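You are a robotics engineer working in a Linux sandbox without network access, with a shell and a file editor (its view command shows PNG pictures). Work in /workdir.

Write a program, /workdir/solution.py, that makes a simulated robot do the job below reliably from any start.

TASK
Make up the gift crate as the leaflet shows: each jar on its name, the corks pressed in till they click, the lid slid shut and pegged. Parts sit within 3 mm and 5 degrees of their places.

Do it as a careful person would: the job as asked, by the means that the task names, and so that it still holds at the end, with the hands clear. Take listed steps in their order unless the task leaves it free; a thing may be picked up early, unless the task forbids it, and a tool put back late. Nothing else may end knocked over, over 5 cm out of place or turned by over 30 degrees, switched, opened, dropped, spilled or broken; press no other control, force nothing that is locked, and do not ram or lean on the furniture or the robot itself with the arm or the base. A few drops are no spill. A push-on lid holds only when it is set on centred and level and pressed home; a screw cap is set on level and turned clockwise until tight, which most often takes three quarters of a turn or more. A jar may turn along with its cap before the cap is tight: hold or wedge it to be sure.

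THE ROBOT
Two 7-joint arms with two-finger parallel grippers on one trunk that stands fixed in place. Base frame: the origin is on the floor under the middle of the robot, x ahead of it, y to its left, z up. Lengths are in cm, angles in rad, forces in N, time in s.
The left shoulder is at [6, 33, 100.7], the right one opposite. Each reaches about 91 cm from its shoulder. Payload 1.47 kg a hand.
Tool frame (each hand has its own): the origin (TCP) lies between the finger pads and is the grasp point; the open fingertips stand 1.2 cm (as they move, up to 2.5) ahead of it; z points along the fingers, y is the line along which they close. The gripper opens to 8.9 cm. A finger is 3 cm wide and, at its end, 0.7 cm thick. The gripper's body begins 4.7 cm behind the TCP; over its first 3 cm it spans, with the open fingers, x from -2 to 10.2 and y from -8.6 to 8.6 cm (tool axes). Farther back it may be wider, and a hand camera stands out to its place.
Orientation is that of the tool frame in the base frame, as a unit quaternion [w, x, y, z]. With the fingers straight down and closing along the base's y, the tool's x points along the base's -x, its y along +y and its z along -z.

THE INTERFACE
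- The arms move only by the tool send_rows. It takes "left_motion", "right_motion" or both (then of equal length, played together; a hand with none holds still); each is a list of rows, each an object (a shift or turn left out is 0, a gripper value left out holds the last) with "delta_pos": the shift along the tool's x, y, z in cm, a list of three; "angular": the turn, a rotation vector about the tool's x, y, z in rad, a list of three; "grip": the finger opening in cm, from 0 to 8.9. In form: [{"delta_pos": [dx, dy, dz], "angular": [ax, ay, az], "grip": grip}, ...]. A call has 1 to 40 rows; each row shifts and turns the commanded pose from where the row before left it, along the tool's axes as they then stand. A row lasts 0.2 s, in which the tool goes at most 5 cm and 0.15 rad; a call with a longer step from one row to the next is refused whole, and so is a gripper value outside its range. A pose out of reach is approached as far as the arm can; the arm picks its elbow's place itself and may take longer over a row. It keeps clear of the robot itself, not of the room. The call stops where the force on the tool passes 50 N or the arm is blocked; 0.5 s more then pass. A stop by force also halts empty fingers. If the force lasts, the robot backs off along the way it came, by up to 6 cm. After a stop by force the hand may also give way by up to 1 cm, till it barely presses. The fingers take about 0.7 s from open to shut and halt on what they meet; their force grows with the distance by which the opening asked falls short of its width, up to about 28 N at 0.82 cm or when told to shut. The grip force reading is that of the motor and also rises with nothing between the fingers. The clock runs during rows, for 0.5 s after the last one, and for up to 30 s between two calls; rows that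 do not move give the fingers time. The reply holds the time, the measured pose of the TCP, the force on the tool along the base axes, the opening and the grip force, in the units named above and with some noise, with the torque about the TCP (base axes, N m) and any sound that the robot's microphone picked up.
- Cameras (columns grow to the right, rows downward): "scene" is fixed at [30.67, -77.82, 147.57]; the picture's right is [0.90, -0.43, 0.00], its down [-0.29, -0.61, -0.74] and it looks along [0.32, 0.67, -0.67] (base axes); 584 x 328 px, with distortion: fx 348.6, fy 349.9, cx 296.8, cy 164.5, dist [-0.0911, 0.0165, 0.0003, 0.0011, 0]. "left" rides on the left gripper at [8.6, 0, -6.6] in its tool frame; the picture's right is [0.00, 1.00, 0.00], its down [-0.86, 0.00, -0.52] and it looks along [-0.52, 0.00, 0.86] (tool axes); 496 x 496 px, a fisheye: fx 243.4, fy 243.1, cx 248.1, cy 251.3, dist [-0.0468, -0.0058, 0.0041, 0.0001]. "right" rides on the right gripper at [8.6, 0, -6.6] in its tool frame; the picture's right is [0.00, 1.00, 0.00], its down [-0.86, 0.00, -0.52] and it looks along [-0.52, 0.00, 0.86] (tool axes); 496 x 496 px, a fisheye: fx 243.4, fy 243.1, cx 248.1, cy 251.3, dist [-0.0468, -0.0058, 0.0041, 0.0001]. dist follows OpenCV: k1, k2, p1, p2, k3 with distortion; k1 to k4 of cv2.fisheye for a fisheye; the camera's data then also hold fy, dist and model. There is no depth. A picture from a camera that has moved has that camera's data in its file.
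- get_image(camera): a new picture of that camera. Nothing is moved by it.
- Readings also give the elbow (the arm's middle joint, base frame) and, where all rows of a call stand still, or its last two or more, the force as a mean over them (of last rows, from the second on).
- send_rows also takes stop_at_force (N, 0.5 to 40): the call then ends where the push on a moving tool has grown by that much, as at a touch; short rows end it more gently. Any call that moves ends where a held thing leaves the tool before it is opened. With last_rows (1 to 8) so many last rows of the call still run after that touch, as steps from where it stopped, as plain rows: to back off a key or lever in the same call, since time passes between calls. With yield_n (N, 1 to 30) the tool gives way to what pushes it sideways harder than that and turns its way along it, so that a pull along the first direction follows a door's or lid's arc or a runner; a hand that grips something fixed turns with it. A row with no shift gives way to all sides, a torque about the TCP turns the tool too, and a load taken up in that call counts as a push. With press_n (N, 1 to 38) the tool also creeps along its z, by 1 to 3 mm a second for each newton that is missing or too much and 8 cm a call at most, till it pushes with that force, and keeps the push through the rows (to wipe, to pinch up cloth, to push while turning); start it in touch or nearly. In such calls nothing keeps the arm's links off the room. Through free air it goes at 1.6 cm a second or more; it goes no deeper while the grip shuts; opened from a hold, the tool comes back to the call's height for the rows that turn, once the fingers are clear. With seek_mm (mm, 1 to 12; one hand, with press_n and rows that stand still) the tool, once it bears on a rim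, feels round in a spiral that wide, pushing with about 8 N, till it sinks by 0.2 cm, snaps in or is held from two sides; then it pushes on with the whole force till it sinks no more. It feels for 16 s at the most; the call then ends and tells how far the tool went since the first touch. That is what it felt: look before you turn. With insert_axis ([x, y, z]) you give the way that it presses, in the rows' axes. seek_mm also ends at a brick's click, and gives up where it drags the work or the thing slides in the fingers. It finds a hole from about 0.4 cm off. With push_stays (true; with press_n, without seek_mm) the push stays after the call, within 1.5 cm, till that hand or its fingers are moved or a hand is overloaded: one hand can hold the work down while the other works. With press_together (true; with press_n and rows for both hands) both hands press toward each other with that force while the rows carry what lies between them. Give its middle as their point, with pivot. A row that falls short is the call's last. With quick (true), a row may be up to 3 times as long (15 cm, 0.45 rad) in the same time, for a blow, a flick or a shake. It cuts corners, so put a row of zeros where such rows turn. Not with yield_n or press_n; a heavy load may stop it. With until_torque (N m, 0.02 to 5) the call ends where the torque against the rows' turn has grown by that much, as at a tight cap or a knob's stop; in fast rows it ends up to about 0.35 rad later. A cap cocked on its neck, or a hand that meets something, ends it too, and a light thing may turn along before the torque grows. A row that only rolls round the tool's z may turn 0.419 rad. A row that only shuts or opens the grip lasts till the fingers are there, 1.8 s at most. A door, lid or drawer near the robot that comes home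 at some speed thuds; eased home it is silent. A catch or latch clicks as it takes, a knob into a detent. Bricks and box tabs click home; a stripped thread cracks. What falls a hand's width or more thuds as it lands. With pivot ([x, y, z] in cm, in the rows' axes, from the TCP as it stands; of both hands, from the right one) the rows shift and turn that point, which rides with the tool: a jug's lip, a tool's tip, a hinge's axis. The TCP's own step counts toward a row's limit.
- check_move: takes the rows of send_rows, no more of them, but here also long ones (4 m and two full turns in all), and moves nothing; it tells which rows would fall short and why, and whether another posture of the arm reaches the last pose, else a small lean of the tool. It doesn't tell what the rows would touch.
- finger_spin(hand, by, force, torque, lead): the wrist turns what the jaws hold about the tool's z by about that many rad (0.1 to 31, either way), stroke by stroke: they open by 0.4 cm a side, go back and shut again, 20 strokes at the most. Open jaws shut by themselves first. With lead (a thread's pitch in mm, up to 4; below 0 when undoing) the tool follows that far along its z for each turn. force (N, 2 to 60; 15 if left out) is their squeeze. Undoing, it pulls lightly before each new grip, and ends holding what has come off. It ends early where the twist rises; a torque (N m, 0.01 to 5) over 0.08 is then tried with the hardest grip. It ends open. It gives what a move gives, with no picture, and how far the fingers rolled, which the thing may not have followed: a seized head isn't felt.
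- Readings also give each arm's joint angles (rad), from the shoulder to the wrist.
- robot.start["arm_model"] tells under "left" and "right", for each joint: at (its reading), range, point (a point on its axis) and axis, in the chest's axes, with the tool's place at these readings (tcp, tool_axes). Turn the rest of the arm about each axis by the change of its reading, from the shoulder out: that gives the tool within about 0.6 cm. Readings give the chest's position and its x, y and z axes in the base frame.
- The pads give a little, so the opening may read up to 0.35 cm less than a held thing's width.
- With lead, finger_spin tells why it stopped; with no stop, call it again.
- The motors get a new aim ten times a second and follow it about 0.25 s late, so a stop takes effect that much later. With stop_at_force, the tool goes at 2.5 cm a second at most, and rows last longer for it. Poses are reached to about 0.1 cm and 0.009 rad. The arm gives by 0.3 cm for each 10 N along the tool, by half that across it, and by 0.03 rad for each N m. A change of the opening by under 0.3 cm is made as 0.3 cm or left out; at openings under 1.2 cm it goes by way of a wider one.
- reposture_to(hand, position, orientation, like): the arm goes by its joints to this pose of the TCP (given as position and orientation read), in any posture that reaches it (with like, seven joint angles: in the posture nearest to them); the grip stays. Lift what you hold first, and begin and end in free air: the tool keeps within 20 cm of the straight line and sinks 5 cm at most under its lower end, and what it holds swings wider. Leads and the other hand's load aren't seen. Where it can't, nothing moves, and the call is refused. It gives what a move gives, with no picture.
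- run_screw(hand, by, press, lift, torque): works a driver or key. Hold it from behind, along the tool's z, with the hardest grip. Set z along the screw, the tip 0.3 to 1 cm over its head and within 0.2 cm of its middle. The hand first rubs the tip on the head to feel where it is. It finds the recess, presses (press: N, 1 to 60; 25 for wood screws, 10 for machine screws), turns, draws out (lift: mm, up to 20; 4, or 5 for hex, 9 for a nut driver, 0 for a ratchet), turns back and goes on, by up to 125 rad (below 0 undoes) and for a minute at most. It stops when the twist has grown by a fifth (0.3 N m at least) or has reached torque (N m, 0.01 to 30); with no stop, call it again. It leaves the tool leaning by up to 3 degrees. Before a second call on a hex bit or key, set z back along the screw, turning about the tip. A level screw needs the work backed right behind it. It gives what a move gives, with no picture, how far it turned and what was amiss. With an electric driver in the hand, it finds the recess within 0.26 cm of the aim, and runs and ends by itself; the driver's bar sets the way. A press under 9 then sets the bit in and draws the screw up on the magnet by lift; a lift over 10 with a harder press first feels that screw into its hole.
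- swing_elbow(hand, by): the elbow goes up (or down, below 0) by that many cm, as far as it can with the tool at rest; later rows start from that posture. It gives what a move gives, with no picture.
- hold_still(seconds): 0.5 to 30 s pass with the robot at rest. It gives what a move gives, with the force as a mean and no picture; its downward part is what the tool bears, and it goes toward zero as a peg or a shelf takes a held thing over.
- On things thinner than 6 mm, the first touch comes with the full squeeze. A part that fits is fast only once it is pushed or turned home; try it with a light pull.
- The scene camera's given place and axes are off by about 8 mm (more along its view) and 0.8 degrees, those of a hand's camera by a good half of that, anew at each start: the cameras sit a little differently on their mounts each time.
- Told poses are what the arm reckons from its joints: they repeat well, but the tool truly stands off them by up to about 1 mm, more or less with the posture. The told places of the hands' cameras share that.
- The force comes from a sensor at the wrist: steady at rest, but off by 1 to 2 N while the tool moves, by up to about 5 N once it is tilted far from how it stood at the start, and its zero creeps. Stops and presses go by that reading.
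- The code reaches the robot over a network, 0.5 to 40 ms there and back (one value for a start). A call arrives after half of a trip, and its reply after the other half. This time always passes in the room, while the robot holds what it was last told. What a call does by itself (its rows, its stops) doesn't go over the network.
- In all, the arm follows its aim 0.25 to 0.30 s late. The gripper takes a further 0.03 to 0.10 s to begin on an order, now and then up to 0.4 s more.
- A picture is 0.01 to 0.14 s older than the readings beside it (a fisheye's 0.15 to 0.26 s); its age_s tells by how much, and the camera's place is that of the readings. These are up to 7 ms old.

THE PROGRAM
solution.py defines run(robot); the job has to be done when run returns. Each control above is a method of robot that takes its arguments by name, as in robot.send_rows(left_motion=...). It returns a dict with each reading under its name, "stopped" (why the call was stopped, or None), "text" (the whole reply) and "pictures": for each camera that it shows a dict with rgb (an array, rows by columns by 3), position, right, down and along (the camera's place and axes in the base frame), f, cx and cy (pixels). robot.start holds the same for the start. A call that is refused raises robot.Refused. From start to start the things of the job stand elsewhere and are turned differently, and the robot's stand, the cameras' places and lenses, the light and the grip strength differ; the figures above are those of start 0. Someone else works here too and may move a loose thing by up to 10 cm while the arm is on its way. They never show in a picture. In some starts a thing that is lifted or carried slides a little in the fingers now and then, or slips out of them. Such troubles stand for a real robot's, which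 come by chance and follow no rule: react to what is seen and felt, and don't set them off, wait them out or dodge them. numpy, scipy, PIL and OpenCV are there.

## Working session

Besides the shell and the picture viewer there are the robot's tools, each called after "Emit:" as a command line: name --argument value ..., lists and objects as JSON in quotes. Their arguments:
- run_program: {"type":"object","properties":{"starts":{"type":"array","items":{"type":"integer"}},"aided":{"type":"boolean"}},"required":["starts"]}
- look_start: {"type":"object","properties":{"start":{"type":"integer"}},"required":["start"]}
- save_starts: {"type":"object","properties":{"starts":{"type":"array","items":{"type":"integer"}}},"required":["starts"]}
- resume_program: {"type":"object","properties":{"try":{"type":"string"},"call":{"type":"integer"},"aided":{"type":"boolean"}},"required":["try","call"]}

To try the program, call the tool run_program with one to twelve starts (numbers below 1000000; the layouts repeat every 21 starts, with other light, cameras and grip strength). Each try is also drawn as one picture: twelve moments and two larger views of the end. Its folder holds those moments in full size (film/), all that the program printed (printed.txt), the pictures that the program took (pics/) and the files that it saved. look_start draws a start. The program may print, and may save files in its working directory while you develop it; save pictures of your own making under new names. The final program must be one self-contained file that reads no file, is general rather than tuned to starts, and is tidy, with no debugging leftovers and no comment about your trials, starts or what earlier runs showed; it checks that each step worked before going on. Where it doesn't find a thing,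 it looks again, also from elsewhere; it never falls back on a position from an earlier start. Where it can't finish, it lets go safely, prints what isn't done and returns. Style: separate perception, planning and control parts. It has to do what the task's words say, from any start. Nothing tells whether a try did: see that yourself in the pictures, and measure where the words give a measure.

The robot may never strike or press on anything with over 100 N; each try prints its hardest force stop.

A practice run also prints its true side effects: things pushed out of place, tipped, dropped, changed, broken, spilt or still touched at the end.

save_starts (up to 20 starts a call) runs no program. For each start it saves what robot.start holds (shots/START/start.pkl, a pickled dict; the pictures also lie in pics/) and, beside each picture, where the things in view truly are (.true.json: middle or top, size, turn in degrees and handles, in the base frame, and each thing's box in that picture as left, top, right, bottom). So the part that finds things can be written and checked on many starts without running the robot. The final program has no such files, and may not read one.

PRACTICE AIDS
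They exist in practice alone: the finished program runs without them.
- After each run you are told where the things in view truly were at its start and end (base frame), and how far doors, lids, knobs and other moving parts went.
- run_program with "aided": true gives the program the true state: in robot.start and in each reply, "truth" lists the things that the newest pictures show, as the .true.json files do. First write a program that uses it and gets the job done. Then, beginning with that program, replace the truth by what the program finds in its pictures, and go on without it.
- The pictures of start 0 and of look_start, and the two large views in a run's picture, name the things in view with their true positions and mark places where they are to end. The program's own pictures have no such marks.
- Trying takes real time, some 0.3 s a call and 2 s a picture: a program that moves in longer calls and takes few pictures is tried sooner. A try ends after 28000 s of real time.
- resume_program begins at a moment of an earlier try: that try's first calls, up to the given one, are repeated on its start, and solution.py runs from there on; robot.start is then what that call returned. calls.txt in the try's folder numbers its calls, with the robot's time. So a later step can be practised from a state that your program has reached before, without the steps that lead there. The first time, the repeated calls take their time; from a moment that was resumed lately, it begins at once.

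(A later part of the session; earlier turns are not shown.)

```bash
cd /workdir; cat src/30_perception.py src/35_scene.py
```

```text
# ======================================================================================
# Perception
# ======================================================================================

LENS_AXES = np.array([[0.0, -0.85617, -0.5167], [1.0, 0.0, 0.0], [0.0, -0.5167, 0.85617]])


def tone_of(rgb):
    """Two hue ratios and the brightness, all logarithmic."""
    log = np.log(np.asarray(rgb, np.float32) + 12.0)
    return np.stack([log[..., 0] - log[..., 1], log[..., 2] - log[..., 1], log.mean(-1)], -1)


class View:
    """A hand camera's picture, balanced on the table's colour, and where it was taken from."""

    def __init__(self, picture, tcp, opening, mount_error):
        axes = np.stack([picture["right"], picture["down"], picture["along"]], 1)
        self.tool = Frame(tcp, Rotation.from_matrix(axes @ LENS_AXES.T).as_matrix())
        self.focal = np.array([picture["f"], picture["fy"]])
        self.centre = np.array([picture["cx"], picture["cy"]])
        self.dist = np.array(picture["dist"], float)
        self.opening = opening
        self.remount(mount_error)
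        self.rgb = self.balanced(np.asarray(picture["rgb"], np.float32))
        self.smooth = cv2.GaussianBlur(self.rgb, (0, 0), 0.8)
        self.tone = tone_of(self.smooth)

    def remount(self, mount_error):
        self.mount_error = np.array(mount_error)
        self.eye = self.tool @ Frame(LENS, LENS_AXES).nudged(mount_error)

    @staticmethod
    def balanced(rgb):
        red, green, blue = np.moveaxis(rgb, -1, 0)
        table = (blue > 1.2 * red) & (blue > 1.05 * green) & (green > 1.05 * red) & (blue > 55)
        if table.sum() < 1500:
            return rgb
        return rgb * (TABLE_RGB / np.median(rgb[table], 0)).astype(np.float32)

    def spread(self, angle):
        a2, k = angle * angle, self.dist
        return 1 + a2 * (k[0] + a2 * (k[1] + a2 * (k[2] + a2 * k[3])))

    def project(self, points):
        q = self.eye.local(points)
        radius = np.hypot(q[..., 0], q[..., 1]) + 1e-9
        angle = np.minimum(np.arctan2(radius, q[..., 2]), 1.6)
        return q[..., :2] * (angle * self.spread(angle) / radius)[..., None] * self.focal + self.centre

    def sees(self, points, blockers=(), margin=0.1):
        """Which points are inside the picture and clear of the gripper and of the blockers."""
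        middle = (np.array(self.rgb.shape[1::-1]) - 1) / 2
        seen = np.linalg.norm(self.project(points) - middle, axis=-1) < middle[0] - 10
        seen &= self.eye.local(points)[..., 2] > 0
        gripper = [solid.placed(self.tool).grown(margin) for solid in gripper_solids(self.opening)]
        for solid in gripper + self.between(blockers, points):
            seen[seen] = ~solid.hides(self.eye.p, points[seen])
        return seen

    def between(self, solids, points):
        """Those of the solids that may stand between the camera and the points."""
        rays = unit(points.reshape(-1, 3) - self.eye.p)
        ahead = unit(rays.mean(0))
        width = np.arccos(np.clip((rays @ ahead).min(), -1, 1))
        kept = []
        for solid in solids:
            way = solid.frame.p - self.eye.p
            size = np.arcsin(min(1.0, np.linalg.norm(solid.half) / np.linalg.norm(way)))
            if np.arccos(np.clip(unit(way) @ ahead, -1, 1)) < width + size or size > 1.5:
                kept.append(solid)
        return kept

    def likeness(self, colour):
        """How like a colour each pixel is, from 0 to 1."""
        rgb, spread = COLOURS[colour]
        off = (self.tone - tone_of(rgb)) / np.array(spread, np.float32)
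        return np.exp(-0.25 * (off ** 2).sum(-1) ** 1.5)

    def lookup(self, image, pixels):
        flat = pixels.reshape(-1, pixels.shape[-2] if pixels.ndim > 2 else 1, 2).astype(np.float32)
        return cv2.remap(image, flat, None, cv2.INTER_LINEAR).reshape(pixels.shape[:-1] + image.shape[2:])

    def sample(self, image, points):
        return self.lookup(image, self.project(points))


def search(view, shape, base, centre, reach, yaws=(0.0,), count=1, blockers=()):
    """The likeliest upright places of a shape standing at height base, as (score, frame)."""
    low, high = base + np.array(shape.heights)
    cell = 0.1 if np.ptp(shape.plan, axis=0).min() < 5 else 0.2
    half = reach + shape.radius + 5.0
    axis = np.arange(-half, half, cell)
    ground = np.stack(np.broadcast_arrays(centre[0] + axis[:, None], centre[1] + axis, high), -1)
    coarse = ground[::3, ::3]
    seen = np.kron(view.sees(coarse, blockers, 0.3), np.ones((3, 3)))[:len(axis), :len(axis)].astype(np.float32)
    own = view.sample(view.likeness(shape.colour), ground)
    contrast = ndimage.gaussian_filter(own - view.sample(view.likeness("table"), ground), 0.8)

    stride = 2 if shape.radius < 13 else 3
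    near = np.hypot(axis[:, None], axis) <= reach
    if cell < 0.2:
        near &= ndimage.maximum_filter(own * seen, 3 + 2 * int(shape.width / 0.25)) > 0.4
    seeds = ground[::stride, ::stride, :2][near[::stride, ::stride]].astype(np.float32)
    if not len(seeds):
        return []

    rim, normals = plan_samples(shape.plan)
    inset = min(0.45, np.ptp(shape.plan, axis=0).min() / 2)
    eye, shrink = view.eye.p[:2], (view.eye.p[2] - high) / (view.eye.p[2] - low)
    scores = []
    for yaw in yaws:
        r = turn_z(yaw)[:2, :2]
        top, outward = seeds[:, None] + rim @ r.T, normals @ r.T
        slide = (eye - top) * (1 - shrink)
        edge = top + slide * ((slide * outward).sum(-1, keepdims=True) > 0)
        inner, outer = (tuple(np.moveaxis(np.clip((edge + outward * step - ground[0, 0, :2]) / cell + 0.5,
                                                  0, len(axis) - 1).astype(int), -1, 0)) for step in (-inset, 0.4))
        weight = seen[inner] * seen[outer]
        scores.append((weight * (contrast[inner] - contrast[outer])).sum(1) / (1.4 * weight.sum(1) + 0.6 * len(rim)))
    best, which = np.max(scores, 0), np.argmax(scores, 0)
    found = []
    while len(found) < count and best.max() > 0:
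        k = best.argmax()
        frame = Frame.upright(*seeds[k], base, yaws[which[k]])
        found.append((float(best[k]), frame))
        offsets = np.abs((seeds - seeds[k]) @ frame.R[:2, :2])
        best = np.where((offsets < np.ptp(shape.plan, axis=0) * 0.7 + (0, 1.2 * (not shape.round))).all(1), 0, best)
    return found


def plan_samples(plan):
    """Points along a plan's border with their outward normals; short sides get several too."""
    points, normals = [], []
    for a, b in zip(plan, np.roll(plan, -1, 0)):
        count = 1 if len(plan) > 8 else max(4, int(np.linalg.norm(b - a) / 1.8))
        points += [a + (b - a) * (k + 0.5) / count for k in range(count)]
        normals += [unit(b - a)[::-1] * (1, -1)] * count
    return np.array(points), np.array(normals)


class Matches:
    """Contour points of a shape in one view, each with the edge found across it."""

    def __init__(self, view, shape, frame, reach, blockers=(), contours=None):
        self.view = view
        eye = frame.local(view.eye.p)
        hiders = list(blockers) + [solid.placed(frame).grown(-0.24 if shape.round else -0.14) for solid in shape.solids]
        parts = [(np.zeros((0, 3)), np.zeros((0, 2)), np.zeros((0, 2)), np.zeros(0))]
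        for contour in contours or shape.contours:
            points, ways = contour.trace(eye, min(0.45, shape.radius / 8))
            world = frame(points)
            seen = view.sees(world + 0.05 * unit(view.eye.p - world), hiders)
            if seen.sum() < (0.8 * len(points) if contour.spot else 1):
                continue
            pixels = view.project(world[seen])
            along = unit(view.project(frame(points[seen] + 0.02 * ways[seen])) - pixels)
            normals = along[:, ::-1] * (1, -1)
            offsets, strength = find_edges(view, pixels, normals, contour.colours, reach)
            if contour.spot and reach < 4:
                offsets -= np.median(offsets)
            parts.append((points[seen], pixels + normals * offsets[:, None], normals, strength))
        self.points, self.targets, self.normals, strength = (np.concatenate(column) for column in zip(*parts))
        self.weights = np.clip(strength / 6.0, 0.0, 1.0)

    def misses(self, frame):
        """Distance in pixels of each contour point from its edge."""
        return ((self.view.project(frame(self.points)) - self.targets) * self.normals).sum(1)

    def agreeing(self, frame):
        return (np.abs(self.misses(frame)) < 1.3) & (self.weights > 0.4)


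def find_edges(view, pixels, normals, colours, reach):
    """Where along each normal the picture changes most from the inner to the outer colour, and how sharply.

    Without colours any sharp change counts, as shadows and glare turn the contrast either way.
    With the same colour on both sides it is a thin dark line that is sought.
    """
    steps = np.arange(-reach - 3, reach + 3.1, 0.5)
    across = pixels[:, None] + normals[:, None] * steps[:, None]
    profile = sum(view.lookup(view.rgb, across + normals[:, None, ::-1] * (k, -k)) for k in (-1.2, 0, 1.2)) / 3
    slope = -2 * ndimage.gaussian_filter1d(profile, 1.8, axis=1, order=1)
    if colours is None:
        drop = np.linalg.norm(slope, axis=-1) * 70 / (profile.mean((1, 2))[:, None] + 40) - 2.0
    elif colours[0] == colours[1]:
        drop = 8 * ndimage.gaussian_filter1d(profile.mean(-1), 2.0, axis=1, order=2)
    else:
        inside, outside = (np.array(COLOURS[name][0], float) for name in colours)
        change = unit(inside - outside)
        if colours[1] == "table":
            change = unit(change - 0.75 * (change @ unit(outside)) * unit(outside))
        drop = slope @ change
    favoured = np.minimum(drop, 0.3 * drop + 8) * np.exp(-0.5 * (steps / (1.2 * reach)) ** 2)
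    k, rows = favoured[:, 6:-6].argmax(1) + 6, np.arange(len(pixels))
    k += np.argmax([drop[rows, k + j] for j in range(-2, 3)], 0) - 2
    a, b, c = (drop[rows, k + j] for j in (-1, 0, 1))
    peak = (b >= a) & (b >= c)
    return steps[k] + 0.25 * np.where(peak, (a - c) / np.minimum(a - 2 * b + c, -1e-6), 0), b * peak


def snap(view, contours, frame, about, spans, blockers=()):
    """Tries a grid of shifts and turns, and gives the pose that lays the contours on the sharpest edges.

    A span is (axis, reach, step): axes 0-2 shift and 3-5 turn, along and about `about`.
    """
    traces = [contour.trace(frame.local(view.eye.p), 0.3) for contour in contours]
    points, ways = (np.vstack(column) for column in zip(*traces))
    seen = view.sees(frame(points), blockers)
    if seen.sum() < 8:
        return frame
    points, ways = frame(points[seen]), ways[seen] @ frame.R.T
    normals = unit(view.project(points + 0.02 * ways) - view.project(points))[:, ::-1] * (1, -1)
    axes, reaches, _ = (list(column) for column in zip(*spans))
    grid = np.array(list(product(*(np.arange(-reach, 1.01 * reach, step) for _, reach, step in spans))))
    steps = np.zeros((len(grid), 6))
    steps[:, axes] = grid
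    scores = []
    for part in np.array_split(steps, 1 + len(steps) // 4000):
        pixels = view.project(about(turned(about.local(points), turn(part[:, 3:])) + part[:, None, :3]))
        inner, outer = (view.lookup(view.smooth, pixels + side * normals) for side in (-1.0, 1.0))
        sharpness = np.linalg.norm(inner - outer, axis=-1) / ((inner + outer).mean(-1) + 80)
        scores.append(np.minimum(sharpness, 0.1 + 0.1 * sharpness).mean(1))
    best = (np.concatenate(scores) * (1 - 0.1 * ((grid / reaches) ** 2).sum(1))).argmax()
    return about.nudged(steps[best]) @ about.inverse() @ frame


class Fit:
    """A shape's pose fitted to the edges in views, moving only along the given freedoms.

    A freedom is (axis, spread): axes 0-2 shift and 3-5 turn it, about and along `about`.
    """

    def __init__(self, views, shape, frame, freedoms, blockers=(), reaches=(9, 5, 3, 2), about=None, contours=None):
        about = about or Frame(frame.p)
        axes, spreads = (np.array(column) for column in zip(*freedoms))
        rest = about.inverse() @ frame

        def posed(x):
            step = np.zeros(6)
            step[axes] = x
            return about.nudged(step) @ rest

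        def residuals(x):
            pose = posed(x)
            return np.concatenate([m.misses(pose) * m.weights for m in matches] + [x / spreads])

        x = np.zeros(len(axes))
        for reach in reaches:
            matches = [Matches(view, shape, posed(x), reach, blockers, contours) for view in views]
            result = least_squares(residuals, x, loss="cauchy", f_scale=max(0.6, reach / 4), x_scale=spreads / 10,
                                   max_nfev=15)
            x = result.x
        self.frame = posed(x)
        agreeing = np.concatenate([m.agreeing(self.frame) for m in matches])
        self.count = int(agreeing.sum())
        self.share = self.count / max(len(agreeing), 1)
        rows = result.jac[np.r_[agreeing, np.ones(len(axes), bool)]]
        self.doubt = np.sqrt(np.diag(np.linalg.pinv(rows.T @ rows)))


def sliding(shape):
    """The freedoms of a shape that stands on something level."""
    return [(0, 2.0), (1, 2.0)] + ([] if shape.round else [(5, 0.3)])


def fit_standing(view, shape, frame, reach, blockers=()):
    """Fits a thing that stands on something level, within about `reach` of the frame."""
    if shape.round:
        frame = snap(view, shape.contours, frame, Frame(frame.p), [(0, reach, 0.07), (1, reach, 0.07)], blockers)
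    elif shape is LID:
        frame = snap(view, shape.contours, frame, frame, [(0, 1.5, 0.07)], blockers)
    return Fit([view], shape, frame, sliding(shape), blockers, (2, 2) if shape.round else (9, 5, 3, 2))


def fit_held(view, shape, frame, tool, blockers):
    """Fits a thing between the fingers, where it can only slide along the pads and swivel on them."""
    spans = [(0, 0.72, 0.12), (2, 0.96, 0.12), (4, 0.21, min(0.03, 0.15 / shape.radius))]
    frame = snap(view, shape.silhouette, frame, tool, spans, blockers)
    return Fit([view], shape, frame, [(0, 0.5), (2, 0.5), (4, 0.1)], blockers, (3, 2), tool, shape.silhouette)


def fit_floating(view, frame):
    """Fits the crate with the freedoms that take up a camera's unknown mount error."""
    fits = [Fit([view], CRATE, frame.raised(dz), sliding(CRATE) + [(2, 1.5), (3, 0.03), (4, 0.03)], (), (20, 12, 6, 3, 2))
            for dz in (0.0, -0.8, 0.8)]
    return max(fits, key=lambda fit: fit.count)


def calibrate(views, frames, table=None):
    """The camera's mount error and the crate's frame, from the name dots seen from several sides.

    Also gives the share of the dots' edges that agree, which is low if the crate moved meanwhile.
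    The table's height, where it has been felt, steadies the result.
    """
    dots = name_dots()
    x = np.r_[views[0].mount_error, frames[0].p, frames[0].yaw]

    def residuals(x):
        for view in views:
            view.remount(x[:6])
        crate = Frame.upright(*x[6:])
        felt = np.full(25, 0.0 if table is None else (x[8] - table) / 0.05)
        return np.concatenate([m.misses(crate) * m.weights for m in matches] + [x[:3] / 0.7, x[3:6] / 0.008, felt])

    for reach in (3, 2, 2):
        matches = [Matches(view, CRATE, frame, reach, contours=dots) for view, frame in zip(views, frames)]
        x = least_squares(residuals, x, loss="soft_l1", f_scale=0.5, x_scale="jac").x
        residuals(x)
        frames = [Frame.upright(*x[6:])] * len(views)
    share = min((m.agreeing(frames[0]).sum() / max(len(m.points), 48) for m in matches))
    return x[:6], frames[0], share


def find_leaflet(view):
    """The frame of the leaflet's foot: the near border of the large white patch behind the kit."""
    xs, ys = np.arange(70, 115, 0.25), np.arange(-55, 55, 0.25)
    ground = np.stack(np.broadcast_arrays(xs[:, None], ys, TABLE_TOP), -1)
    tone = view.sample(view.tone, ground) - tone_of(COLOURS["salt"][0])
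    white = (np.abs(tone[..., :2]).max(-1) < 0.12) & (tone[..., 2] > -0.3)
    patches, count = ndimage.label(ndimage.binary_closing(white, iterations=2))
    if not count:
        return None
    points = ground[patches == 1 + np.bincount(patches.ravel())[1:].argmax()][:, None, :2].astype(np.float32)
    corners = cv2.approxPolyDP(cv2.convexHull(points), 0.7, True)[:, 0]
    sides = np.roll(corners, -1, 0) - corners
    k = sides[:, 1].argmin()
    if not 34 < np.linalg.norm(sides[k]) < 50:
        return None
    return Frame.upright(*(corners[k] + sides[k] / 2), TABLE_TOP, heading(sides[k]))


def jar_colour(view, frame, shape):
    """Which jar it is that stands there, by the rim of its top, which glare seldom reaches."""
    rim = frame(ring(1.7, shape.heights[1]))
    name = max(JARS, key=lambda name: view.sample(view.likeness(name), rim).mean())
    if name not in ("honey", "saffron"):
        return name
    tone = view.sample(view.tone, frame(np.vstack([ring(radius, OPEN_HEIGHT + 0.5, 24) for radius in (0.4, 0.8, 1.2)])))
    shading = np.subtract(*np.percentile(tone[:, 2], (85, 15)))
    hollow = (min(shading, 0.3) - 0.13) / 0.07 > (np.median(tone[:, 0]) - 0.14) / 0.025
    return "saffron" if hollow else "honey"


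def is_gone(view, shape, frame, blockers):
    """Whether the view shows bare table where a thing should be."""
    rim, normals = plan_samples(shape.plan)
    points = frame(np.c_[rim - 0.4 * normals, np.full(len(rim), min(shape.heights[1], 5.3) - 0.3)])
    seen = view.sees(points, blockers, 0.4)
    return seen.sum() >= 8 and (view.sample(view.likeness("table"), points[seen]) > 0.5).mean() > 0.35


class Thing:
    """A part of the kit and where it was last seen; once packed, it rides with the crate."""

    def __init__(self, name, shape, frame):
        self.name, self.shape = name, shape
        self.stand_at(frame)

    @property
    def packed(self):
        return self.carrier is not None

    @property
    def frame(self):
        return self.carrier.frame @ self.local if self.packed else self.local

    def set(self, frame, carrier=None):
        self.carrier, self.lost = carrier, False
        self.local = carrier.frame.inverse() @ frame if carrier else frame

    def stand_at(self, frame):
        """Notes that it was found upright, in its stand if it has one."""
        self.set(frame)
        self.stand = [solid.placed(frame) for solid in self.shape.stand]

    def solids(self):
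        return [solid.placed(self.frame) for solid in self.shape.solids]


class Scene:
    """What is known of the table: the kit's parts and what else stands on it."""

    def __init__(self):
        self.things, self.fixtures = [], []
        self.crate = self.held = None

    def add(self, name, shape, frame):
        self.things.append(Thing(name, shape, frame))
        return self.things[-1]

    def of(self, *shapes):
        return [thing for thing in self.things if thing.shape in shapes]

    def loose(self, *shapes):
        return [thing for thing in self.of(*shapes) if not thing.packed]

    def resting(self, without=None):
        return [thing for thing in self.things if thing not in (without, self.held) and not thing.lost]

    def solids(self, without=None):
        stands = [solid for thing in self.things for solid in thing.stand]
        return self.fixtures + stands + [solid for thing in self.resting(without) for solid in thing.solids()]

    def cork_on(self, jar):
        return next((cork for cork in self.of(CORK)
                     if cork.packed and np.linalg.norm((cork.frame.p - jar.frame.p)[:2]) < 1.5), None)

    def spot(self, view, shape, centre, reach, yaws, count=1, without=None):
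        """Where things of a shape that aren't known yet stand in a view, the surest first."""
        riders = [thing for thing in self.things if without and thing.carrier is without]
        others = [thing for thing in self.resting(without) if thing not in riders]
        blockers = [solid for thing in others for solid in thing.solids()]
        found = []
        for score, frame in search(view, shape, TABLE_TOP + shape.lift, centre, reach, yaws, count + 2, blockers):
            if len(found) == count or score < shape.min_score or any(crowds(shape, frame, other) for other in others):
                continue
            if shape in JARS.values() and jar_colour(view, frame, shape) != shape.colour:
                continue
            load = [solid.placed(frame @ thing.local) for thing in riders for solid in thing.shape.solids]
            fit = fit_standing(view, shape, frame, 0.6, blockers + load)
            if fit.share > 0.6 and fit.doubt[:2].max() < 0.2:
                found.append(fit.frame)
        return found

    def track(self, view, thing, reach=0.6):
        """Fits a thing anew near where it was; tells whether the view shows it there."""
        blockers = self.solids(thing) + (self.held.solids() if self.held else [])
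        fit = fit_standing(view, thing.shape, thing.frame, reach, blockers)
        if fit.share < 0.62 or fit.count < 15 or fit.doubt[:2].max() > (0.05 if thing is self.crate else 0.2):
            return False
        thing.set(fit.frame, thing.carrier)
        return True

    def missing(self, view):
        """The free-standing things that the view shows to have been moved away."""
        return [thing for thing in self.resting()
                if not thing.packed and thing.shape.width > 1 and np.linalg.norm(thing.frame.p - view.eye.p) < 35
                and is_gone(view, thing.shape, thing.frame, self.solids(thing))]


def footprint(shape, frame):
    plan = shape.plan + np.sign(shape.plan) * (0.0, 0.8 * (shape.width < 1))
    return frame(np.c_[plan, np.zeros(len(plan))])[:, :2].astype(np.float32)


def crowds(shape, frame, thing):
    """Whether a shape at this frame would share its place with a thing."""
    plans = footprint(shape, frame), footprint(thing.shape, thing.frame)
    return cv2.intersectConvexConvex(*plans)[0] > 0.25 * min(map(cv2.contourArea, plans))
```

```bash
cd /workdir; cat src/40_planning.py
```

```text
# ======================================================================================
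# Planning
# ======================================================================================

LEANS = np.radians(np.arange(0, 46, 5))
YAWS = np.radians(np.arange(-120, 120.1, 7.5))
PAD_SHIFTS = (-0.8, -0.4, 0.0, 0.4, 0.8)
GRASP_SLACK, RELEASE_SLACK = 1.4, 0.4    # how much wider than the thing the fingers stand
HEADROOM = 0.12                          # kept between the gripper and what lies under it
CARRY_GAP = 1.2                          # kept around the gripper and its load on their way
EASY_REACH = 70.5                        # from a shoulder, with the fingers straight down
PARKED = {side: Frame((58.0, y, 96.0), tool_axes(0.0, 0.1)) for side, y in zip(SIDES, (42.0, -42.0))}


class Relief:
    """How high things stand over each spot of the table, each widened by a margin."""

    CELL, CORNER, SIZE = 0.05, np.array([40.0, -75.0]), np.array([1400, 2800])

    def __init__(self, solids, margin, ground=TABLE_TOP):
        self.heights = np.full(self.SIZE, ground, np.float32)
        tops = [solid.corners()[:, 2].max() for solid in solids]
        for k in np.argsort(tops):
            cells = (solids[k].grown(margin).corners()[:, :2] - self.CORNER) / self.CELL
            outline = cv2.convexHull(np.round(cells[:, ::-1] * 16).astype(np.int32))
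            cv2.fillConvexPoly(self.heights, outline, float(max(tops[k], ground)), shift=4)

    def room(self, points):
        """How far each set of points could go down before it meets something; below 0 it is in it."""
        cells = np.clip(((points[..., :2] - self.CORNER) / self.CELL + 0.5).astype(int), 0, self.SIZE - 1)
        return (points[..., 2] - self.heights[cells[..., 0], cells[..., 1]]).min(-1)


def tool_at(tips, axes, opening):
    """The tool's pose that puts the middle of its fingertips at a point."""
    return Frame(tips - axes[:, 2] * tip_ahead(opening), axes)


def within_reach(side, p, axes, rise=0.0):
    """Whether the arm gets to these poses, and also as far above them."""
    aimed = np.arctan2(axes[..., 1, 0], axes[..., 0, 0]) - bearing(side, np.reshape(p, (-1, 3))[0])
    furthest = np.maximum(stretch(side, p, axes), stretch(side, p + UP * rise, axes))
    return (furthest <= MAX_STRETCH) & (np.abs(wrap(aimed)) < np.radians(135))


def viewpoint(scene, side, point, height, yaw=None, back=0.0):
    """A pose with the camera over a point, or as near to that as the arm and the room allow."""
    ahead = bearing(side, point)
    yaw = ahead / 2 if yaw is None else yaw
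    relief = Relief(scene.solids(), CARRY_GAP)
    for retreat in np.arange(back, back + 30.0, 2.0):
        lens = point + UP * height - retreat * turn_z(ahead if retreat > back else yaw)[:, 0]
        for lean in np.radians(np.arange(10, 46, 5)) + min(0.4, np.arctan2(retreat, height)):
            axes = tool_axes(yaw, min(lean, 0.8))
            pose = Frame(lens - axes @ LENS, axes)
            pose = pose.raised(max(0.0, CARRY_GAP - relief.room(pose(hand_points(0.0, WIDE_OPEN)))))
            if within_reach(side, pose.p, axes) and pose.p[2] < lens[2] + 2.0:
                return pose
    return PARKED[side]


def side_viewpoint(side, tool, point):
    """A pose from which one hand's camera sees, across the other's fingers, what they hold at a point."""
    outward = 1 if side == "left" else -1
    azimuths = outward * np.radians(np.arange(85, 166, 10))
    for azimuth in sorted(azimuths, key=lambda a: abs(wrap(a - heading(tool.R[:, 1]), np.pi)) + 0.5 * abs(abs(a) - 2.0)):
        axes = tool_axes(wrap(azimuth + np.pi), 0.9)
        pose = Frame(point + turn_z(azimuth) @ (18.0, 0.0, 14.0) - axes @ LENS, axes)
        if within_reach(side, pose.p, axes):
            return pose
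    return None


def calibration_poses(side, point):
    """Poses that aim the camera at a point with the tool turned in several ways."""
    sign, poses = 1 if side == "right" else -1, []
    for distance, *angles in ((28, 10, 28, 0), (23, 10, 42, 0), (23, 90, 15, -15), (23, -65, 20, 20), (21, 0, 12, 0)):
        axes = tool_axes(*np.radians(angles) * (sign, 1, sign))
        pose = Frame(point - axes @ (LENS + distance * LENS_AXIS), axes)
        while stretch(side, pose.p, axes) > MAX_STRETCH:
            pose = pose.shifted(-turn_z(bearing(side, point))[:, 0])
        poses.append(pose)
    return poses


def hand_points(*openings):
    """The gripper's edge points in its tool frame, for each of the openings."""
    return np.vstack([gripper_points(opening) + UP * tip_ahead(opening) for opening in openings])


def pose_between(a, b, share, side):
    """Poses blend by position, yaw, lean and roll, so that what is held upright stays upright."""
    c = pose_numbers(a, side) * (1 - share) + pose_numbers(b, side) * share
    return Frame(c[:3], tool_axes(*c[3:]))


def pose_numbers(pose, side):
    angles, ahead = tool_angles(pose.R), bearing(side, pose.p)
    angles[0] = ahead + wrap(angles[0] - ahead)
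    return np.r_[pose.p, angles]


def route(scene, side, start, goal, points):
    """Poses that take the tool, with these points on it, up, across and down to the goal.

    A long way stays above the tallest part throughout, since any of them may be moved into it.
    """
    far = np.linalg.norm((goal.p - start.p)[:2]) > 8.0
    relief = Relief(scene.solids(), CARRY_GAP, TABLE_TOP + (RIM - 0.6) * far)
    poses = [pose_between(start, goal, share, side) for share in np.linspace(0, 1, 40)]
    rooms = np.array([relief.room(pose(points)) for pose in poses])
    if rooms.min() > CARRY_GAP - 0.1:
        return [goal]
    height = max(pose.p[2] + CARRY_GAP - room for pose, room in zip(poses, rooms))
    return [pose.raised(height - pose.p[2]) for pose in (start, goal) if pose.p[2] < height] + [goal]


class Option:
    """One way of doing something: a hand, what it costs, and the particulars by name."""

    def __init__(self, cost, side, **particulars):
        self.cost, self.side = cost, side
        self.__dict__.update(particulars)


class Berth:
    """Where an upright round thing is taken from or set down, and the room there for the fingers."""

    def __init__(self, scene, thing, foot, opening, margins, offsets=((0.0, 0.0),), max_drop=0.0):
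        self.top = foot.p + UP * thing.shape.heights[1]
        self.yaws = YAWS + wrap(foot.yaw, np.pi / 2)
        self.offsets = np.c_[offsets, np.zeros(len(offsets))] @ foot.R.T
        self.width, self.max_drop = thing.shape.width, max_drop
        self.rise = TABLE_TOP + RIM + CARRY_GAP - foot.p[2]
        self.points = gripper_points(opening) + UP * (tip_ahead(opening) - tip_ahead(self.width))
        self.reliefs = [Relief(scene.solids(without=thing), margin) for margin in margins]

    def best(self, side, lean, shift, depths):
        """For each depth of grip the lowest cost, with its yaw, offset and drop."""
        axes = tool_axes(self.yaws, lean)
        tips = self.top - shift * axes[:, :, 0]
        able = within_reach(side, tips - axes[:, :, 2] * tip_ahead(self.width), axes, self.rise)
        if not able.any():
            return [None] * len(depths)
        yaws = self.yaws[able]
        points = (turned(self.points, axes[able]) + tips[able, None]) + self.offsets[:, None, None]
        room = np.array([relief.room(points) for relief in self.reliefs]) - HEADROOM
        aside = np.linalg.norm(self.offsets, axis=1)
        base = (np.arange(len(self.reliefs))[:, None, None] * 0.7 + (0.6 * (aside > 0.15) + 1.5 * aside)[:, None]
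                + 0.25 * np.abs(yaws - bearing(side, self.top) / 2))
        found = []
        for depth in depths:
            drop = np.maximum(depth - room, 0.0)
            costs = np.where(drop <= self.max_drop, base + 3.0 * drop, np.inf)
            m, o, y = np.unravel_index(costs.argmin(), costs.shape)
            found.append(Option(costs[m, o, y], side, yaw=yaws[y], offset=self.offsets[o], drop=drop[m, o, y])
                         if np.isfinite(costs[m, o, y]) else None)
        return found


def source_berth(scene, thing, frame):
    slack = RELEASE_SLACK + 0.3 if thing.packed else GRASP_SLACK
    berth = Berth(scene, thing, frame, thing.shape.width + slack, (0.12,) if thing.packed else (0.6, 0.25))
    berth.opening = thing.shape.width + slack
    return berth


def plan_transfer(source, target, depths, sides=SIDES):
    """The cheapest way to take a round thing at one berth and set it down upright at another."""
    best = None
    for side, lean, shift in product(sides, LEANS, PAD_SHIFTS):
        if best and best.cost < 0.8 * lean + 0.8 * shift ** 2 - 0.5:
            continue
        takes = source.best(side, lean, shift, depths)
        puts = target.best(side, lean, shift, depths) if any(takes) else ()
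        for depth, take, put in zip(depths, takes, puts):
            middle = shift + depth * np.sin(lean) / 2
            if take and put and abs(middle) < 0.9:
                cost = take.cost + put.cost + 0.8 * lean + 1.2 * middle ** 2 + 1.5 * (depths[0] / depth - 1)
                if best is None or cost < best.cost:
                    best = Option(cost, side, lean=lean, shift=shift, depth=depth, opening=source.opening,
                                  take=take, put=put)
    return best


def plan_move(scene, thing, foot, depths, offsets, max_drop):
    """A round thing's way to a foot; if a hand must first leave it at a spot on the table, also that spot."""
    source = source_berth(scene, thing, thing.frame)
    target = Berth(scene, thing, foot, thing.shape.width + RELEASE_SLACK, (0.25, 0.12), offsets, max_drop)
    direct = plan_transfer(source, target, depths)
    if direct and direct.cost < 3.0:
        return direct, None
    spots = free_spots(scene, thing, np.array([54.0, 0.0, TABLE_TOP]), 3.2)
    for spot in spots[:4 if direct else 14]:
        relay = source_berth(scene, thing, Frame(spot))
        second = plan_transfer(relay, target, depths)
        if second and (not direct or second.cost < direct.cost - 1.2):
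            first = plan_transfer(source, relay, depths)
            if first:
                return first, spot
    return direct, None


def round_grasp(shape, foot, plan, yaw):
    """The tool's pose for a planned grip on a round thing standing at foot."""
    axes = tool_axes(yaw, plan.lean)
    return tool_at(foot + UP * (shape.heights[1] - plan.depth) - plan.shift * axes[:, 0], axes, shape.width)


def plan_rigid(scene, thing, grips, journeys, width, opening):
    """The cheapest hand, grip and journey for a thing that is taken in one of a few set ways.

    Grips are (cost, tool pose in the thing's frame), journeys (cost, frames that the thing goes through).
    """
    reliefs = [Relief(scene.solids(without=thing), margin) for margin in (0.5, 0.2)]
    points = hand_points(width, opening)
    options = sorted((Option(a + b, side, grip=grip, journey=journey, opening=opening)
                      for (a, grip), (b, journey), side in product(grips, journeys, SIDES)), key=lambda o: o.cost)
    for relief in reliefs:
        for option in options:
            poses = [frame @ option.grip for frame in (thing.frame, thing.frame.raised(RIM + 1), *option.journey)]
            if all(within_reach(option.side, pose.p, pose.R) and relief.room(pose(points)) > 0 for pose in poses):
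                return option
    return None


def edge_grips(top, yaws, width, depth, leans=LEANS[:8]):
    """Grips from above on an edge, with the lowest corner of the fingertips at this depth."""
    return [(lean, tool_at(top - UP * (depth - 1.5 * np.sin(lean)), tool_axes(yaw, lean), width))
            for yaw, lean in product(yaws, leans)]


def plan_divider(scene, divider, seat):
    """The divider is as long as the crate is wide inside, so it goes in askew and is then turned square."""
    long = divider.shape is LONG_DIVIDER
    grips = [(cost + 0.05 * abs(along), grip) for along in ((0.0, 3.2, -3.2, 6.4, -6.4) if long else (3.0, -3.0))
             for cost, grip in edge_grips(np.array([along, 0, DIVIDER_HEIGHT]), (0.0, np.pi), 0.3, 1.8)]
    journeys = []
    for flip, skew in product((0.0, np.pi), np.radians((17, -17) if long else (28, -28))):
        down = scene.crate.frame @ seat @ Frame.upright(0, 0, 0, flip)
        square = down.raised(GUIDE_TOP + 0.8 - FLOOR)
        askew = square @ Frame.upright(0, 0, 0, skew)
        turning = abs(wrap(down.yaw + skew - divider.frame.yaw))
        journeys.append((0.3 * turning, [askew.raised(RIM + 0.7 - GUIDE_TOP), askew, square, down]))
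    return plan_rigid(scene, divider, grips, journeys, 0.3, 2.0)


LID_SHUT = Frame((HOLES[0][0] - BAR_X, 0.0, SILL))
LID_TRAVEL = 27.2     # from where its leading edge is level with the crate's low end


def plan_lid(scene, lid):
    grips = [(cost + 0.1 * abs(along), grip) for along in (0.0, 2.0, -2.0)
             for cost, grip in edge_grips(np.array([BAR_X, along, BAR_TOP]), (np.pi / 2, -np.pi / 2), 1.6, 1.35)]
    outs = (8.0, 0.0) if lid.packed else (LID_TRAVEL + 2, 8.0, 0.0)
    journey = [scene.crate.frame @ LID_SHUT.shifted((out, 0, 0.2)) for out in outs]
    return plan_rigid(scene, lid, grips, [(0.0, journey)], 1.6, 3.4)


def plan_touch(side, tips, yaw):
    """Shut fingers at a point, as upright as the reach allows."""
    for lean in LEANS:
        pose = tool_at(tips, tool_axes(yaw, lean), 0.0)
        if within_reach(side, pose.p, pose.R, 5.0):
            return pose
    return None


def plan_drag(scene):
    """Draws the crate by its front wall to where both arms work in it with ease; None if that gains little."""
    crate = scene.crate
    loose = [thing for thing in scene.resting(crate) if not thing.packed]

    def strain(frame):
        """How far the crate's ends are beyond easy reach, and how much it crowds the loose things."""
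        ends = frame([(-1.5 * PITCH, 0, 0), (1.5 * PITCH, 0, 0)])
        total = max(0.0, *(np.linalg.norm((end - SHOULDER[side])[:2]) - EASY_REACH for end, side in zip(ends, SIDES)))
        for thing in loose:
            plan = frame.local(thing.frame(thing.shape.underside))[:, :2]
            gap = np.linalg.norm(plan - np.clip(plan, CRATE.plan.min(0), CRATE.plan.max(0)), axis=1).min()
            total += 3.0 * max(0.0, (4.2 if thing.shape.width < 1 else 1.5) - gap)
        return total

    now, options = strain(crate.frame), []
    if now <= 1.0:
        return None
    for dx, dy, turning in product(np.arange(4, -12.1, -1.0), np.arange(-6, 6.1, 1.5), (0.0, -0.08, 0.08, -0.16, 0.16)):
        way = [Frame(crate.frame.p + k * np.array([dx, dy, 0]), turn_z(crate.frame.yaw + k * turning))
               for k in np.linspace(0, 1, 9)]
        gain = now - strain(way[-1])
        if gain > 1.0:
            options.append((0.25 * np.hypot(dx, dy) + 4 * abs(turning) - gain, way))
    relief = Relief([solid for thing in loose for solid in thing.solids()] + scene.fixtures
                    + [solid for thing in scene.things for solid in thing.stand], 0.8)
    grips = edge_grips(np.array([0.0, -6.8, RIM]), (0.0, np.pi), 0.8, 1.2, LEANS)
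    for _, way in sorted(options, key=lambda option: option[0]):
        counts = [np.sum(relief.room(frame.raised(0.1)(CRATE.underside)[:, None]) < 0) for frame in way]
        if counts[-1] == 0 and max(counts) <= counts[0]:
            return plan_rigid(scene, crate, grips, [(0.0, way[-1:])], 0.8, 2.2)
    return None


def plan_press(scene, thing, opening, way):
    """Sets the fingertips on a round thing's top, to press it down and perhaps draw it along a way.

    Leaning fingers bear with their rear corner, which goes as near the middle as the walls allow.
    """
    top, points = thing.frame.p + UP * thing.shape.heights[1], hand_points(opening)
    relief = Relief(scene.solids(thing), 0.2)
    options = [Option(lean + 0.3 * behind + 0.1 * abs(yaw - bearing(side, top) / 2) + 0.02 * abs(bearing(side, top)),
                      side, yaw=yaw, lean=lean, behind=behind)
               for side, lean, yaw, behind in product(SIDES, LEANS[:8], YAWS[::2], (0.2, 0.6, 1.0))]
    for option in sorted(options, key=lambda o: o.cost):
        axes = tool_axes(option.yaw, option.lean)
        corner = 1.5 * axes[:, 0] - option.behind * turn_z(option.yaw)[:, 0]
        option.pose = tool_at(top + corner * (option.lean > 0), axes, opening)
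        if (within_reach(option.side, option.pose.p, axes, 4.0)
                and min(relief.room(option.pose(points) + shift) for shift in (0.0, way)) > 0.1):
            return option
    return None


def free_spots(scene, thing, near, radius):
    """Places on the table with this much room all round, the nearest first and no two close together."""
    relief = Relief(scene.solids(without=thing), 0.0)
    disc = np.vstack([ring(r, 0.1, int(12 * r) + 6) for r in np.linspace(0.2, radius, int(radius / 0.25))])
    spots = []
    for spot in sorted(product(np.arange(54.0, 84.0), np.arange(-44.0, 46.0), [TABLE_TOP]),
                       key=lambda spot: np.linalg.norm(near - spot)):
        if all(np.hypot(*(other - spot)[:2]) > 2.5 for other in spots) and relief.room(disc + spot) > 0:
            spots.append(np.array(spot))
            if len(spots) == 14:
                break
    return spots
```

```bash
cd /workdir; cat src/50_control.py src/55_survey.py
```

```text
# ======================================================================================
# Control
# ======================================================================================

class Mishap(Exception):
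    """A try at a step went wrong; the step may be tried again."""


def need(result, otherwise):
    if not result:
        raise Mishap(otherwise)
    return result


class Hand:
    """Moves one arm and keeps its latest readings."""

    def __init__(self, robot, side, scene):
        self.robot, self.side, self.scene = robot, side, scene
        self.reply = robot.start
        self.mount_error = np.zeros(6)
        self.height_error = 0.0
        self.hold = None         # the frame of what it carries, in the tool frame
        self.held_width = 0.0
        self.clicks = 0          # how many clicks were heard during its moves
        self.aimed = self.pose   # the commanded pose, which the next rows go on from

    def reading(self, name):
        return self.reply[f"{self.side}_{name}"]

    @property
    def pose(self):
        w, x, y, z = self.reading("orientation")
        return Frame(self.reading("position"), Rotation.from_quat([x, y, z, w]).as_matrix()).raised(-self.height_error)

    @property
    def opening(self):
        return max(0.0, float(self.reading("grip_width")))

    def call(self, control, **arguments):
        try:
            self.reply = getattr(self.robot, control)(**arguments)
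        except self.robot.Refused as refusal:
            raise Mishap(f"a move of the {self.side} arm was refused: {refusal}") from refusal
        self.aimed = self.pose
        self.clicks += bool(re.search(r"heard:.*(snap|click)", self.reply["text"]))
        if self.hold:
            self.follow_load()

    def follow_load(self):
        thing = self.scene.held
        thing.set(self.pose @ self.hold)
        if "left the tool" in (self.reply["stopped"] or "") or self.opening < max(self.held_width - 0.5, 0.12):
            thing.lost, self.hold, self.scene.held = True, None, None
            raise Mishap(f"the {thing.name} slipped out of the fingers")

    def send(self, rows, goal=None, **options):
        """Plays the rows, which lead to the goal if one is given; tells whether they ran to their end."""
        for first in range(0, len(rows), 40):
            self.call("send_rows", **{f"{self.side}_motion": rows[first:first + 40]}, **options)
            if self.reply["stopped"]:
                return False
        if goal and np.linalg.norm(goal.p - self.pose.p) < 0.3:
            self.aimed = pose_between(goal, self.pose, 0.25, self.side)
        return True

    def rows_through(self, poses, pace, turn_pace=0.135):
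        """Rows from the present pose through the given ones, easing in and out of each leg."""
        rows, here = [], self.aimed
        for goal in poses:
            start, span = here, pose_numbers(goal, self.side) - pose_numbers(here, self.side)
            length = max(np.linalg.norm(span[:3]) / pace, np.linalg.norm(span[3:]) / turn_pace)
            count = int(np.ceil(length)) + (2 if length > 1 else 0) or 1
            weights = np.minimum(1.0, np.minimum(np.arange(count) + 1, count - np.arange(count)) / 2.5)
            for share in np.cumsum(weights) / weights.sum():
                there = pose_between(start, goal, share, self.side)
                step = here.inverse() @ there
                rows.append({"delta_pos": step.p.tolist(), "angular": turn_vector(step.R).tolist()})
                here = there
        return rows

    def move(self, *poses, pace=4.0, grip=None):
        """Goes through the poses; what it is left short by, as after a push, is made up for."""
        for legs in (poses, poses[-1:]):
            rows = self.rows_through(legs, pace) + [{}, {}]
            if grip is not None:
                rows[0]["grip"] = float(grip)
            need(self.send(rows, poses[-1]), f"the {self.side} arm was stopped")
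            if not 0.3 < np.linalg.norm(self.pose.p - poses[-1].p) < 3.5:
                break

    def rise(self, height, pace=1.0):
        self.move(self.aimed.raised(height), pace=pace)

    def travel(self, goal, grip=None):
        """Goes to a pose over everything that stands in the way."""
        points = hand_points(self.opening, self.opening if grip is None else grip)
        if self.hold:
            points = np.vstack([points, self.hold(self.scene.held.shape.underside)])
        *lift, goal = route(self.scene, self.side, self.pose, goal, points)
        if grip is not None and lift and self.opening < grip - 0.3:
            self.move(lift.pop(0))
        self.move(*lift, goal, pace=2.5 if self.hold else 4.0, grip=grip)
        if np.linalg.norm(self.pose.p - goal.p) > 0.6:
            self.reposture(goal)

    def creep(self, goal, force=5.0, pace=0.3, turn_pace=0.04):
        """Goes slowly till it is there or touches something; tells whether it got there."""
        return self.send(self.rows_through([goal], pace, turn_pace) + [{}], goal, stop_at_force=force)

    def press(self, force, seconds=2.0, drag=None, **options):
        """Pushes straight down with a force, then drags sideways if asked; starts in touch or nearly."""
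        rows = [{} for _ in range(int(seconds / 0.2))]
        if drag is not None:
            rows += self.rows_through([self.aimed.shifted(drag)], 0.08) + [{}, {}]
        self.send(rows, press_n=force, insert_axis=(-self.pose.R[2]).tolist(), **options)

    def grip(self, opening):
        self.send([{"grip": float(opening)}, {}], self.aimed)

    def reposture(self, pose):
        """Goes to a pose with the elbow up and the shoulder well inside its range."""
        sign = 1 if self.side == "right" else -1
        ahead = bearing(self.side, pose.p)
        like = [sign * ahead, 0.4, 0.0, 1.8, 0.0, 0.9, sign * wrap(ahead - tool_angles(pose.R)[0])]
        x, y, z, w = Rotation.from_matrix(pose.R).as_quat()
        self.call("reposture_to", hand=self.side, position=pose.raised(self.height_error).p.tolist(),
                  orientation=[w, x, y, z], like=like)

    @property
    def contorted(self):
        """Whether the arm has drifted into a posture that costs it reach, as with its wrist bent backwards."""
        joints = self.reading("joint angles")
        return joints[5] < 0.1 or abs(joints[4]) > 1.8 or abs(joints[2]) > 1.5

    def park(self):
        if np.linalg.norm(self.pose.p - PARKED[self.side].p) > 2:
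            self.travel(PARKED[self.side])
        if self.contorted:
            self.reposture(PARKED[self.side])

    def look(self, pose=None, grip=None):
        if pose:
            self.travel(pose, grip)
        picture = self.robot.get_image(camera=self.side)["pictures"][self.side]
        return View(picture, self.pose.p, self.opening, self.mount_error)

    def look_at(self, point, height=22.0, yaw=None, back=0.0):
        return self.look(viewpoint(self.scene, self.side, point, height, yaw, back), None if self.hold else WIDE_OPEN)


class Arms:
    """The two hands, which mostly work one at a time."""

    def __init__(self, robot, scene):
        self.hands = {side: Hand(robot, side, scene) for side in SIDES}

    def other(self, hand):
        return next(other for other in self.hands.values() if other is not hand)

    def use(self, side):
        """The hand on one side, with the other one out of its way."""
        hand = self.hands[side]
        self.other(hand).park()
        if hand.contorted and not hand.hold:
            hand.park()
        return hand

    def nearer(self, point):
        return self.use("left" if point[1] > 4 else "right")
# ======================================================================================
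# Looking around: moves the cameras and keeps the scene up to date
# ======================================================================================

LOOKOUTS = [("right", 70, -5), ("right", 57, -6), ("right", 58, -32), ("right", 76, -36), ("right", 58, -46),
            ("left", 58, 18), ("left", 74, 20), ("left", 62, 34), ("left", 80, 34), ("left", 84, 8)]


class Surveyor:
    def __init__(self, arms, scene):
        self.arms, self.scene = arms, scene
        self.views = {}

    def find(self, shape, near, count=1, yaw=0.0, without=None):
        """Frames of things of a shape, looked for from one lookout after another, the nearest first."""
        yaws = (0.0,) if shape.round else yaw + np.radians(np.arange(-45, 46, 2.5))
        lookouts = sorted(LOOKOUTS, key=lambda lookout: np.hypot(*(np.array(lookout[1:]) - near[:2])))
        for turned_by, (side, x, y) in product((None, 0.7), lookouts):
            key, point = (turned_by, side, x, y), np.array([x, y, TABLE_TOP])
            if key not in self.views:
                self.views[key] = self.arms.use(side).look_at(point, 27.0 if shape.radius > 13 else 24.0, turned_by)
            for frame in self.scene.spot(self.views[key], shape, point, 17.0, yaws, count, without):
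                yield frame
                count -= 1
            if not count:
                return
        raise Mishap(f"a {shape.colour} part is nowhere to be seen")

    def find_again(self, thing):
        self.views = {}
        thing.stand_at(next(self.find(thing.shape, thing.frame.p, 1, thing.frame.yaw, thing)))

    def locate(self, thing, hand=None):
        """Looks at a thing from above; it is searched for if it has gone, and so are its neighbours."""
        hand = self.arms.use(hand.side) if hand else self.arms.nearer(thing.frame.p)
        view = hand.look_at(thing.frame.p, 22.0)
        moved = [] if not thing.lost and self.scene.track(view, thing) else [thing]
        moved += [other for other in self.scene.missing(view) if other is not thing]
        for other in moved:
            other.lost = True
        for other in moved:
            self.find_again(other)
        return view

    def check_hold(self, hand):
        """Sees whether what a hand carries has slid in its fingers; only the lid shows well to its own camera."""
        thing, blockers = self.scene.held, self.scene.solids()
        if thing.shape is LID:
            view = hand.look()
        else:
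            watcher = self.arms.other(hand)
            pose = side_viewpoint(watcher.side, hand.pose, thing.frame.p)
            if not pose:
                return
            view = watcher.look(pose, WIDE_OPEN)
            blockers += [solid.placed(hand.pose).grown(0.15) for solid in gripper_solids(hand.opening)]
        fit = fit_held(view, thing.shape, thing.frame, hand.pose, blockers)
        slide = np.linalg.norm(fit.frame(thing.shape.underside) - thing.frame(thing.shape.underside), axis=1).max()
        if fit.share > 0.6 and fit.doubt[2] < 0.05 and slide > 0.25:
            hand.hold = hand.pose.inverse() @ fit.frame
            thing.set(fit.frame)

    def calibrate(self, side):
        """Finds how the camera sits on the hand, and how high the hand truly is over the table."""
        hand, crate = self.arms.use(side), self.scene.crate
        yaws, views, frames = np.radians(np.arange(-140, -39, 3)), [], []
        for k in range(6):
            view = hand.look(calibration_poses(side, crate.frame.p + UP)[k - 1]) if k else hand.look_at(crate.frame.p, 28.0)
            for _, frame in search(view, CRATE, TABLE_TOP, crate.frame.p, 12.0 if k else 20.0, yaws):
                fit = fit_floating(view, frame)
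                if fit.share > 0.75 and fit.count > 150:
                    views, frames = views + [view], frames + [fit.frame]
                    crate.set(Frame.upright(*fit.frame.p[:2], TABLE_TOP, fit.frame.yaw))
        need(len(views) >= 5, "the crate is in too few views")
        _, frame, share = calibrate(views, frames)
        need(share > 0.7, "the crate moved between the views")
        touch = need(plan_touch(side, frame((0.0, -6.8, RIM)), frame.yaw + np.pi / 2), "the crate is out of reach")
        touch = touch.shifted(touch.R[:, 0] * 1.5 * (touch.R[2, 0] > 0.01))
        hand.travel(touch.raised(2.0), grip=0.0)
        felt = hand.creep(touch.raised(0.5)) and not hand.creep(touch.raised(-0.6), 3.0, 0.08)
        table = frame.p[2] + hand.pose.p[2] - touch.p[2]
        hand.move(touch.raised(3.0))
        need(felt, "the crate's rim is not where it was seen")
        hand.mount_error, frame, share = calibrate(views, [frame] * len(views), table)
        hand.height_error += table - TABLE_TOP
        hand.aimed = hand.pose
        crate.set(Frame.upright(*frame.p[:2], TABLE_TOP, frame.yaw))

    def survey(self):
        """Finds the leaflet, which is in the arms' way, and every part of the kit."""
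        scene, self.views = self.scene, {}
        scene.things, scene.fixtures = [scene.crate], []
        for height, yaw in ((30.0, 0.0), (34.0, -0.4), (26.0, 0.4)):
            foot = find_leaflet(self.arms.use("left").look_at(scene.crate.frame.p, height, yaw, 1.0))
            if foot:
                scene.fixtures = [solid.placed(foot) for solid in leaflet_solids()]
                break
        parts = [(f"{name} jar", JARS[name], (76 if name in BACK_ROW else 70, 24), 1, 0.0) for name in CELLS]
        parts += [("cork", CORK, (58, 22), 4, 0.0), ("lid", LID, (76, -36), 1, -np.pi / 2),
                  ("long divider", LONG_DIVIDER, (57, -6), 1, -np.pi / 2),
                  ("short divider", SHORT_DIVIDER, (58, -32), 3, 0.0), ("peg", PEG, (58, -46), 2, 0.0)]
        for name, shape, near, count, yaw in parts:
            for frame in self.find(shape, near, count, yaw):
                scene.add(name, shape, frame)
```

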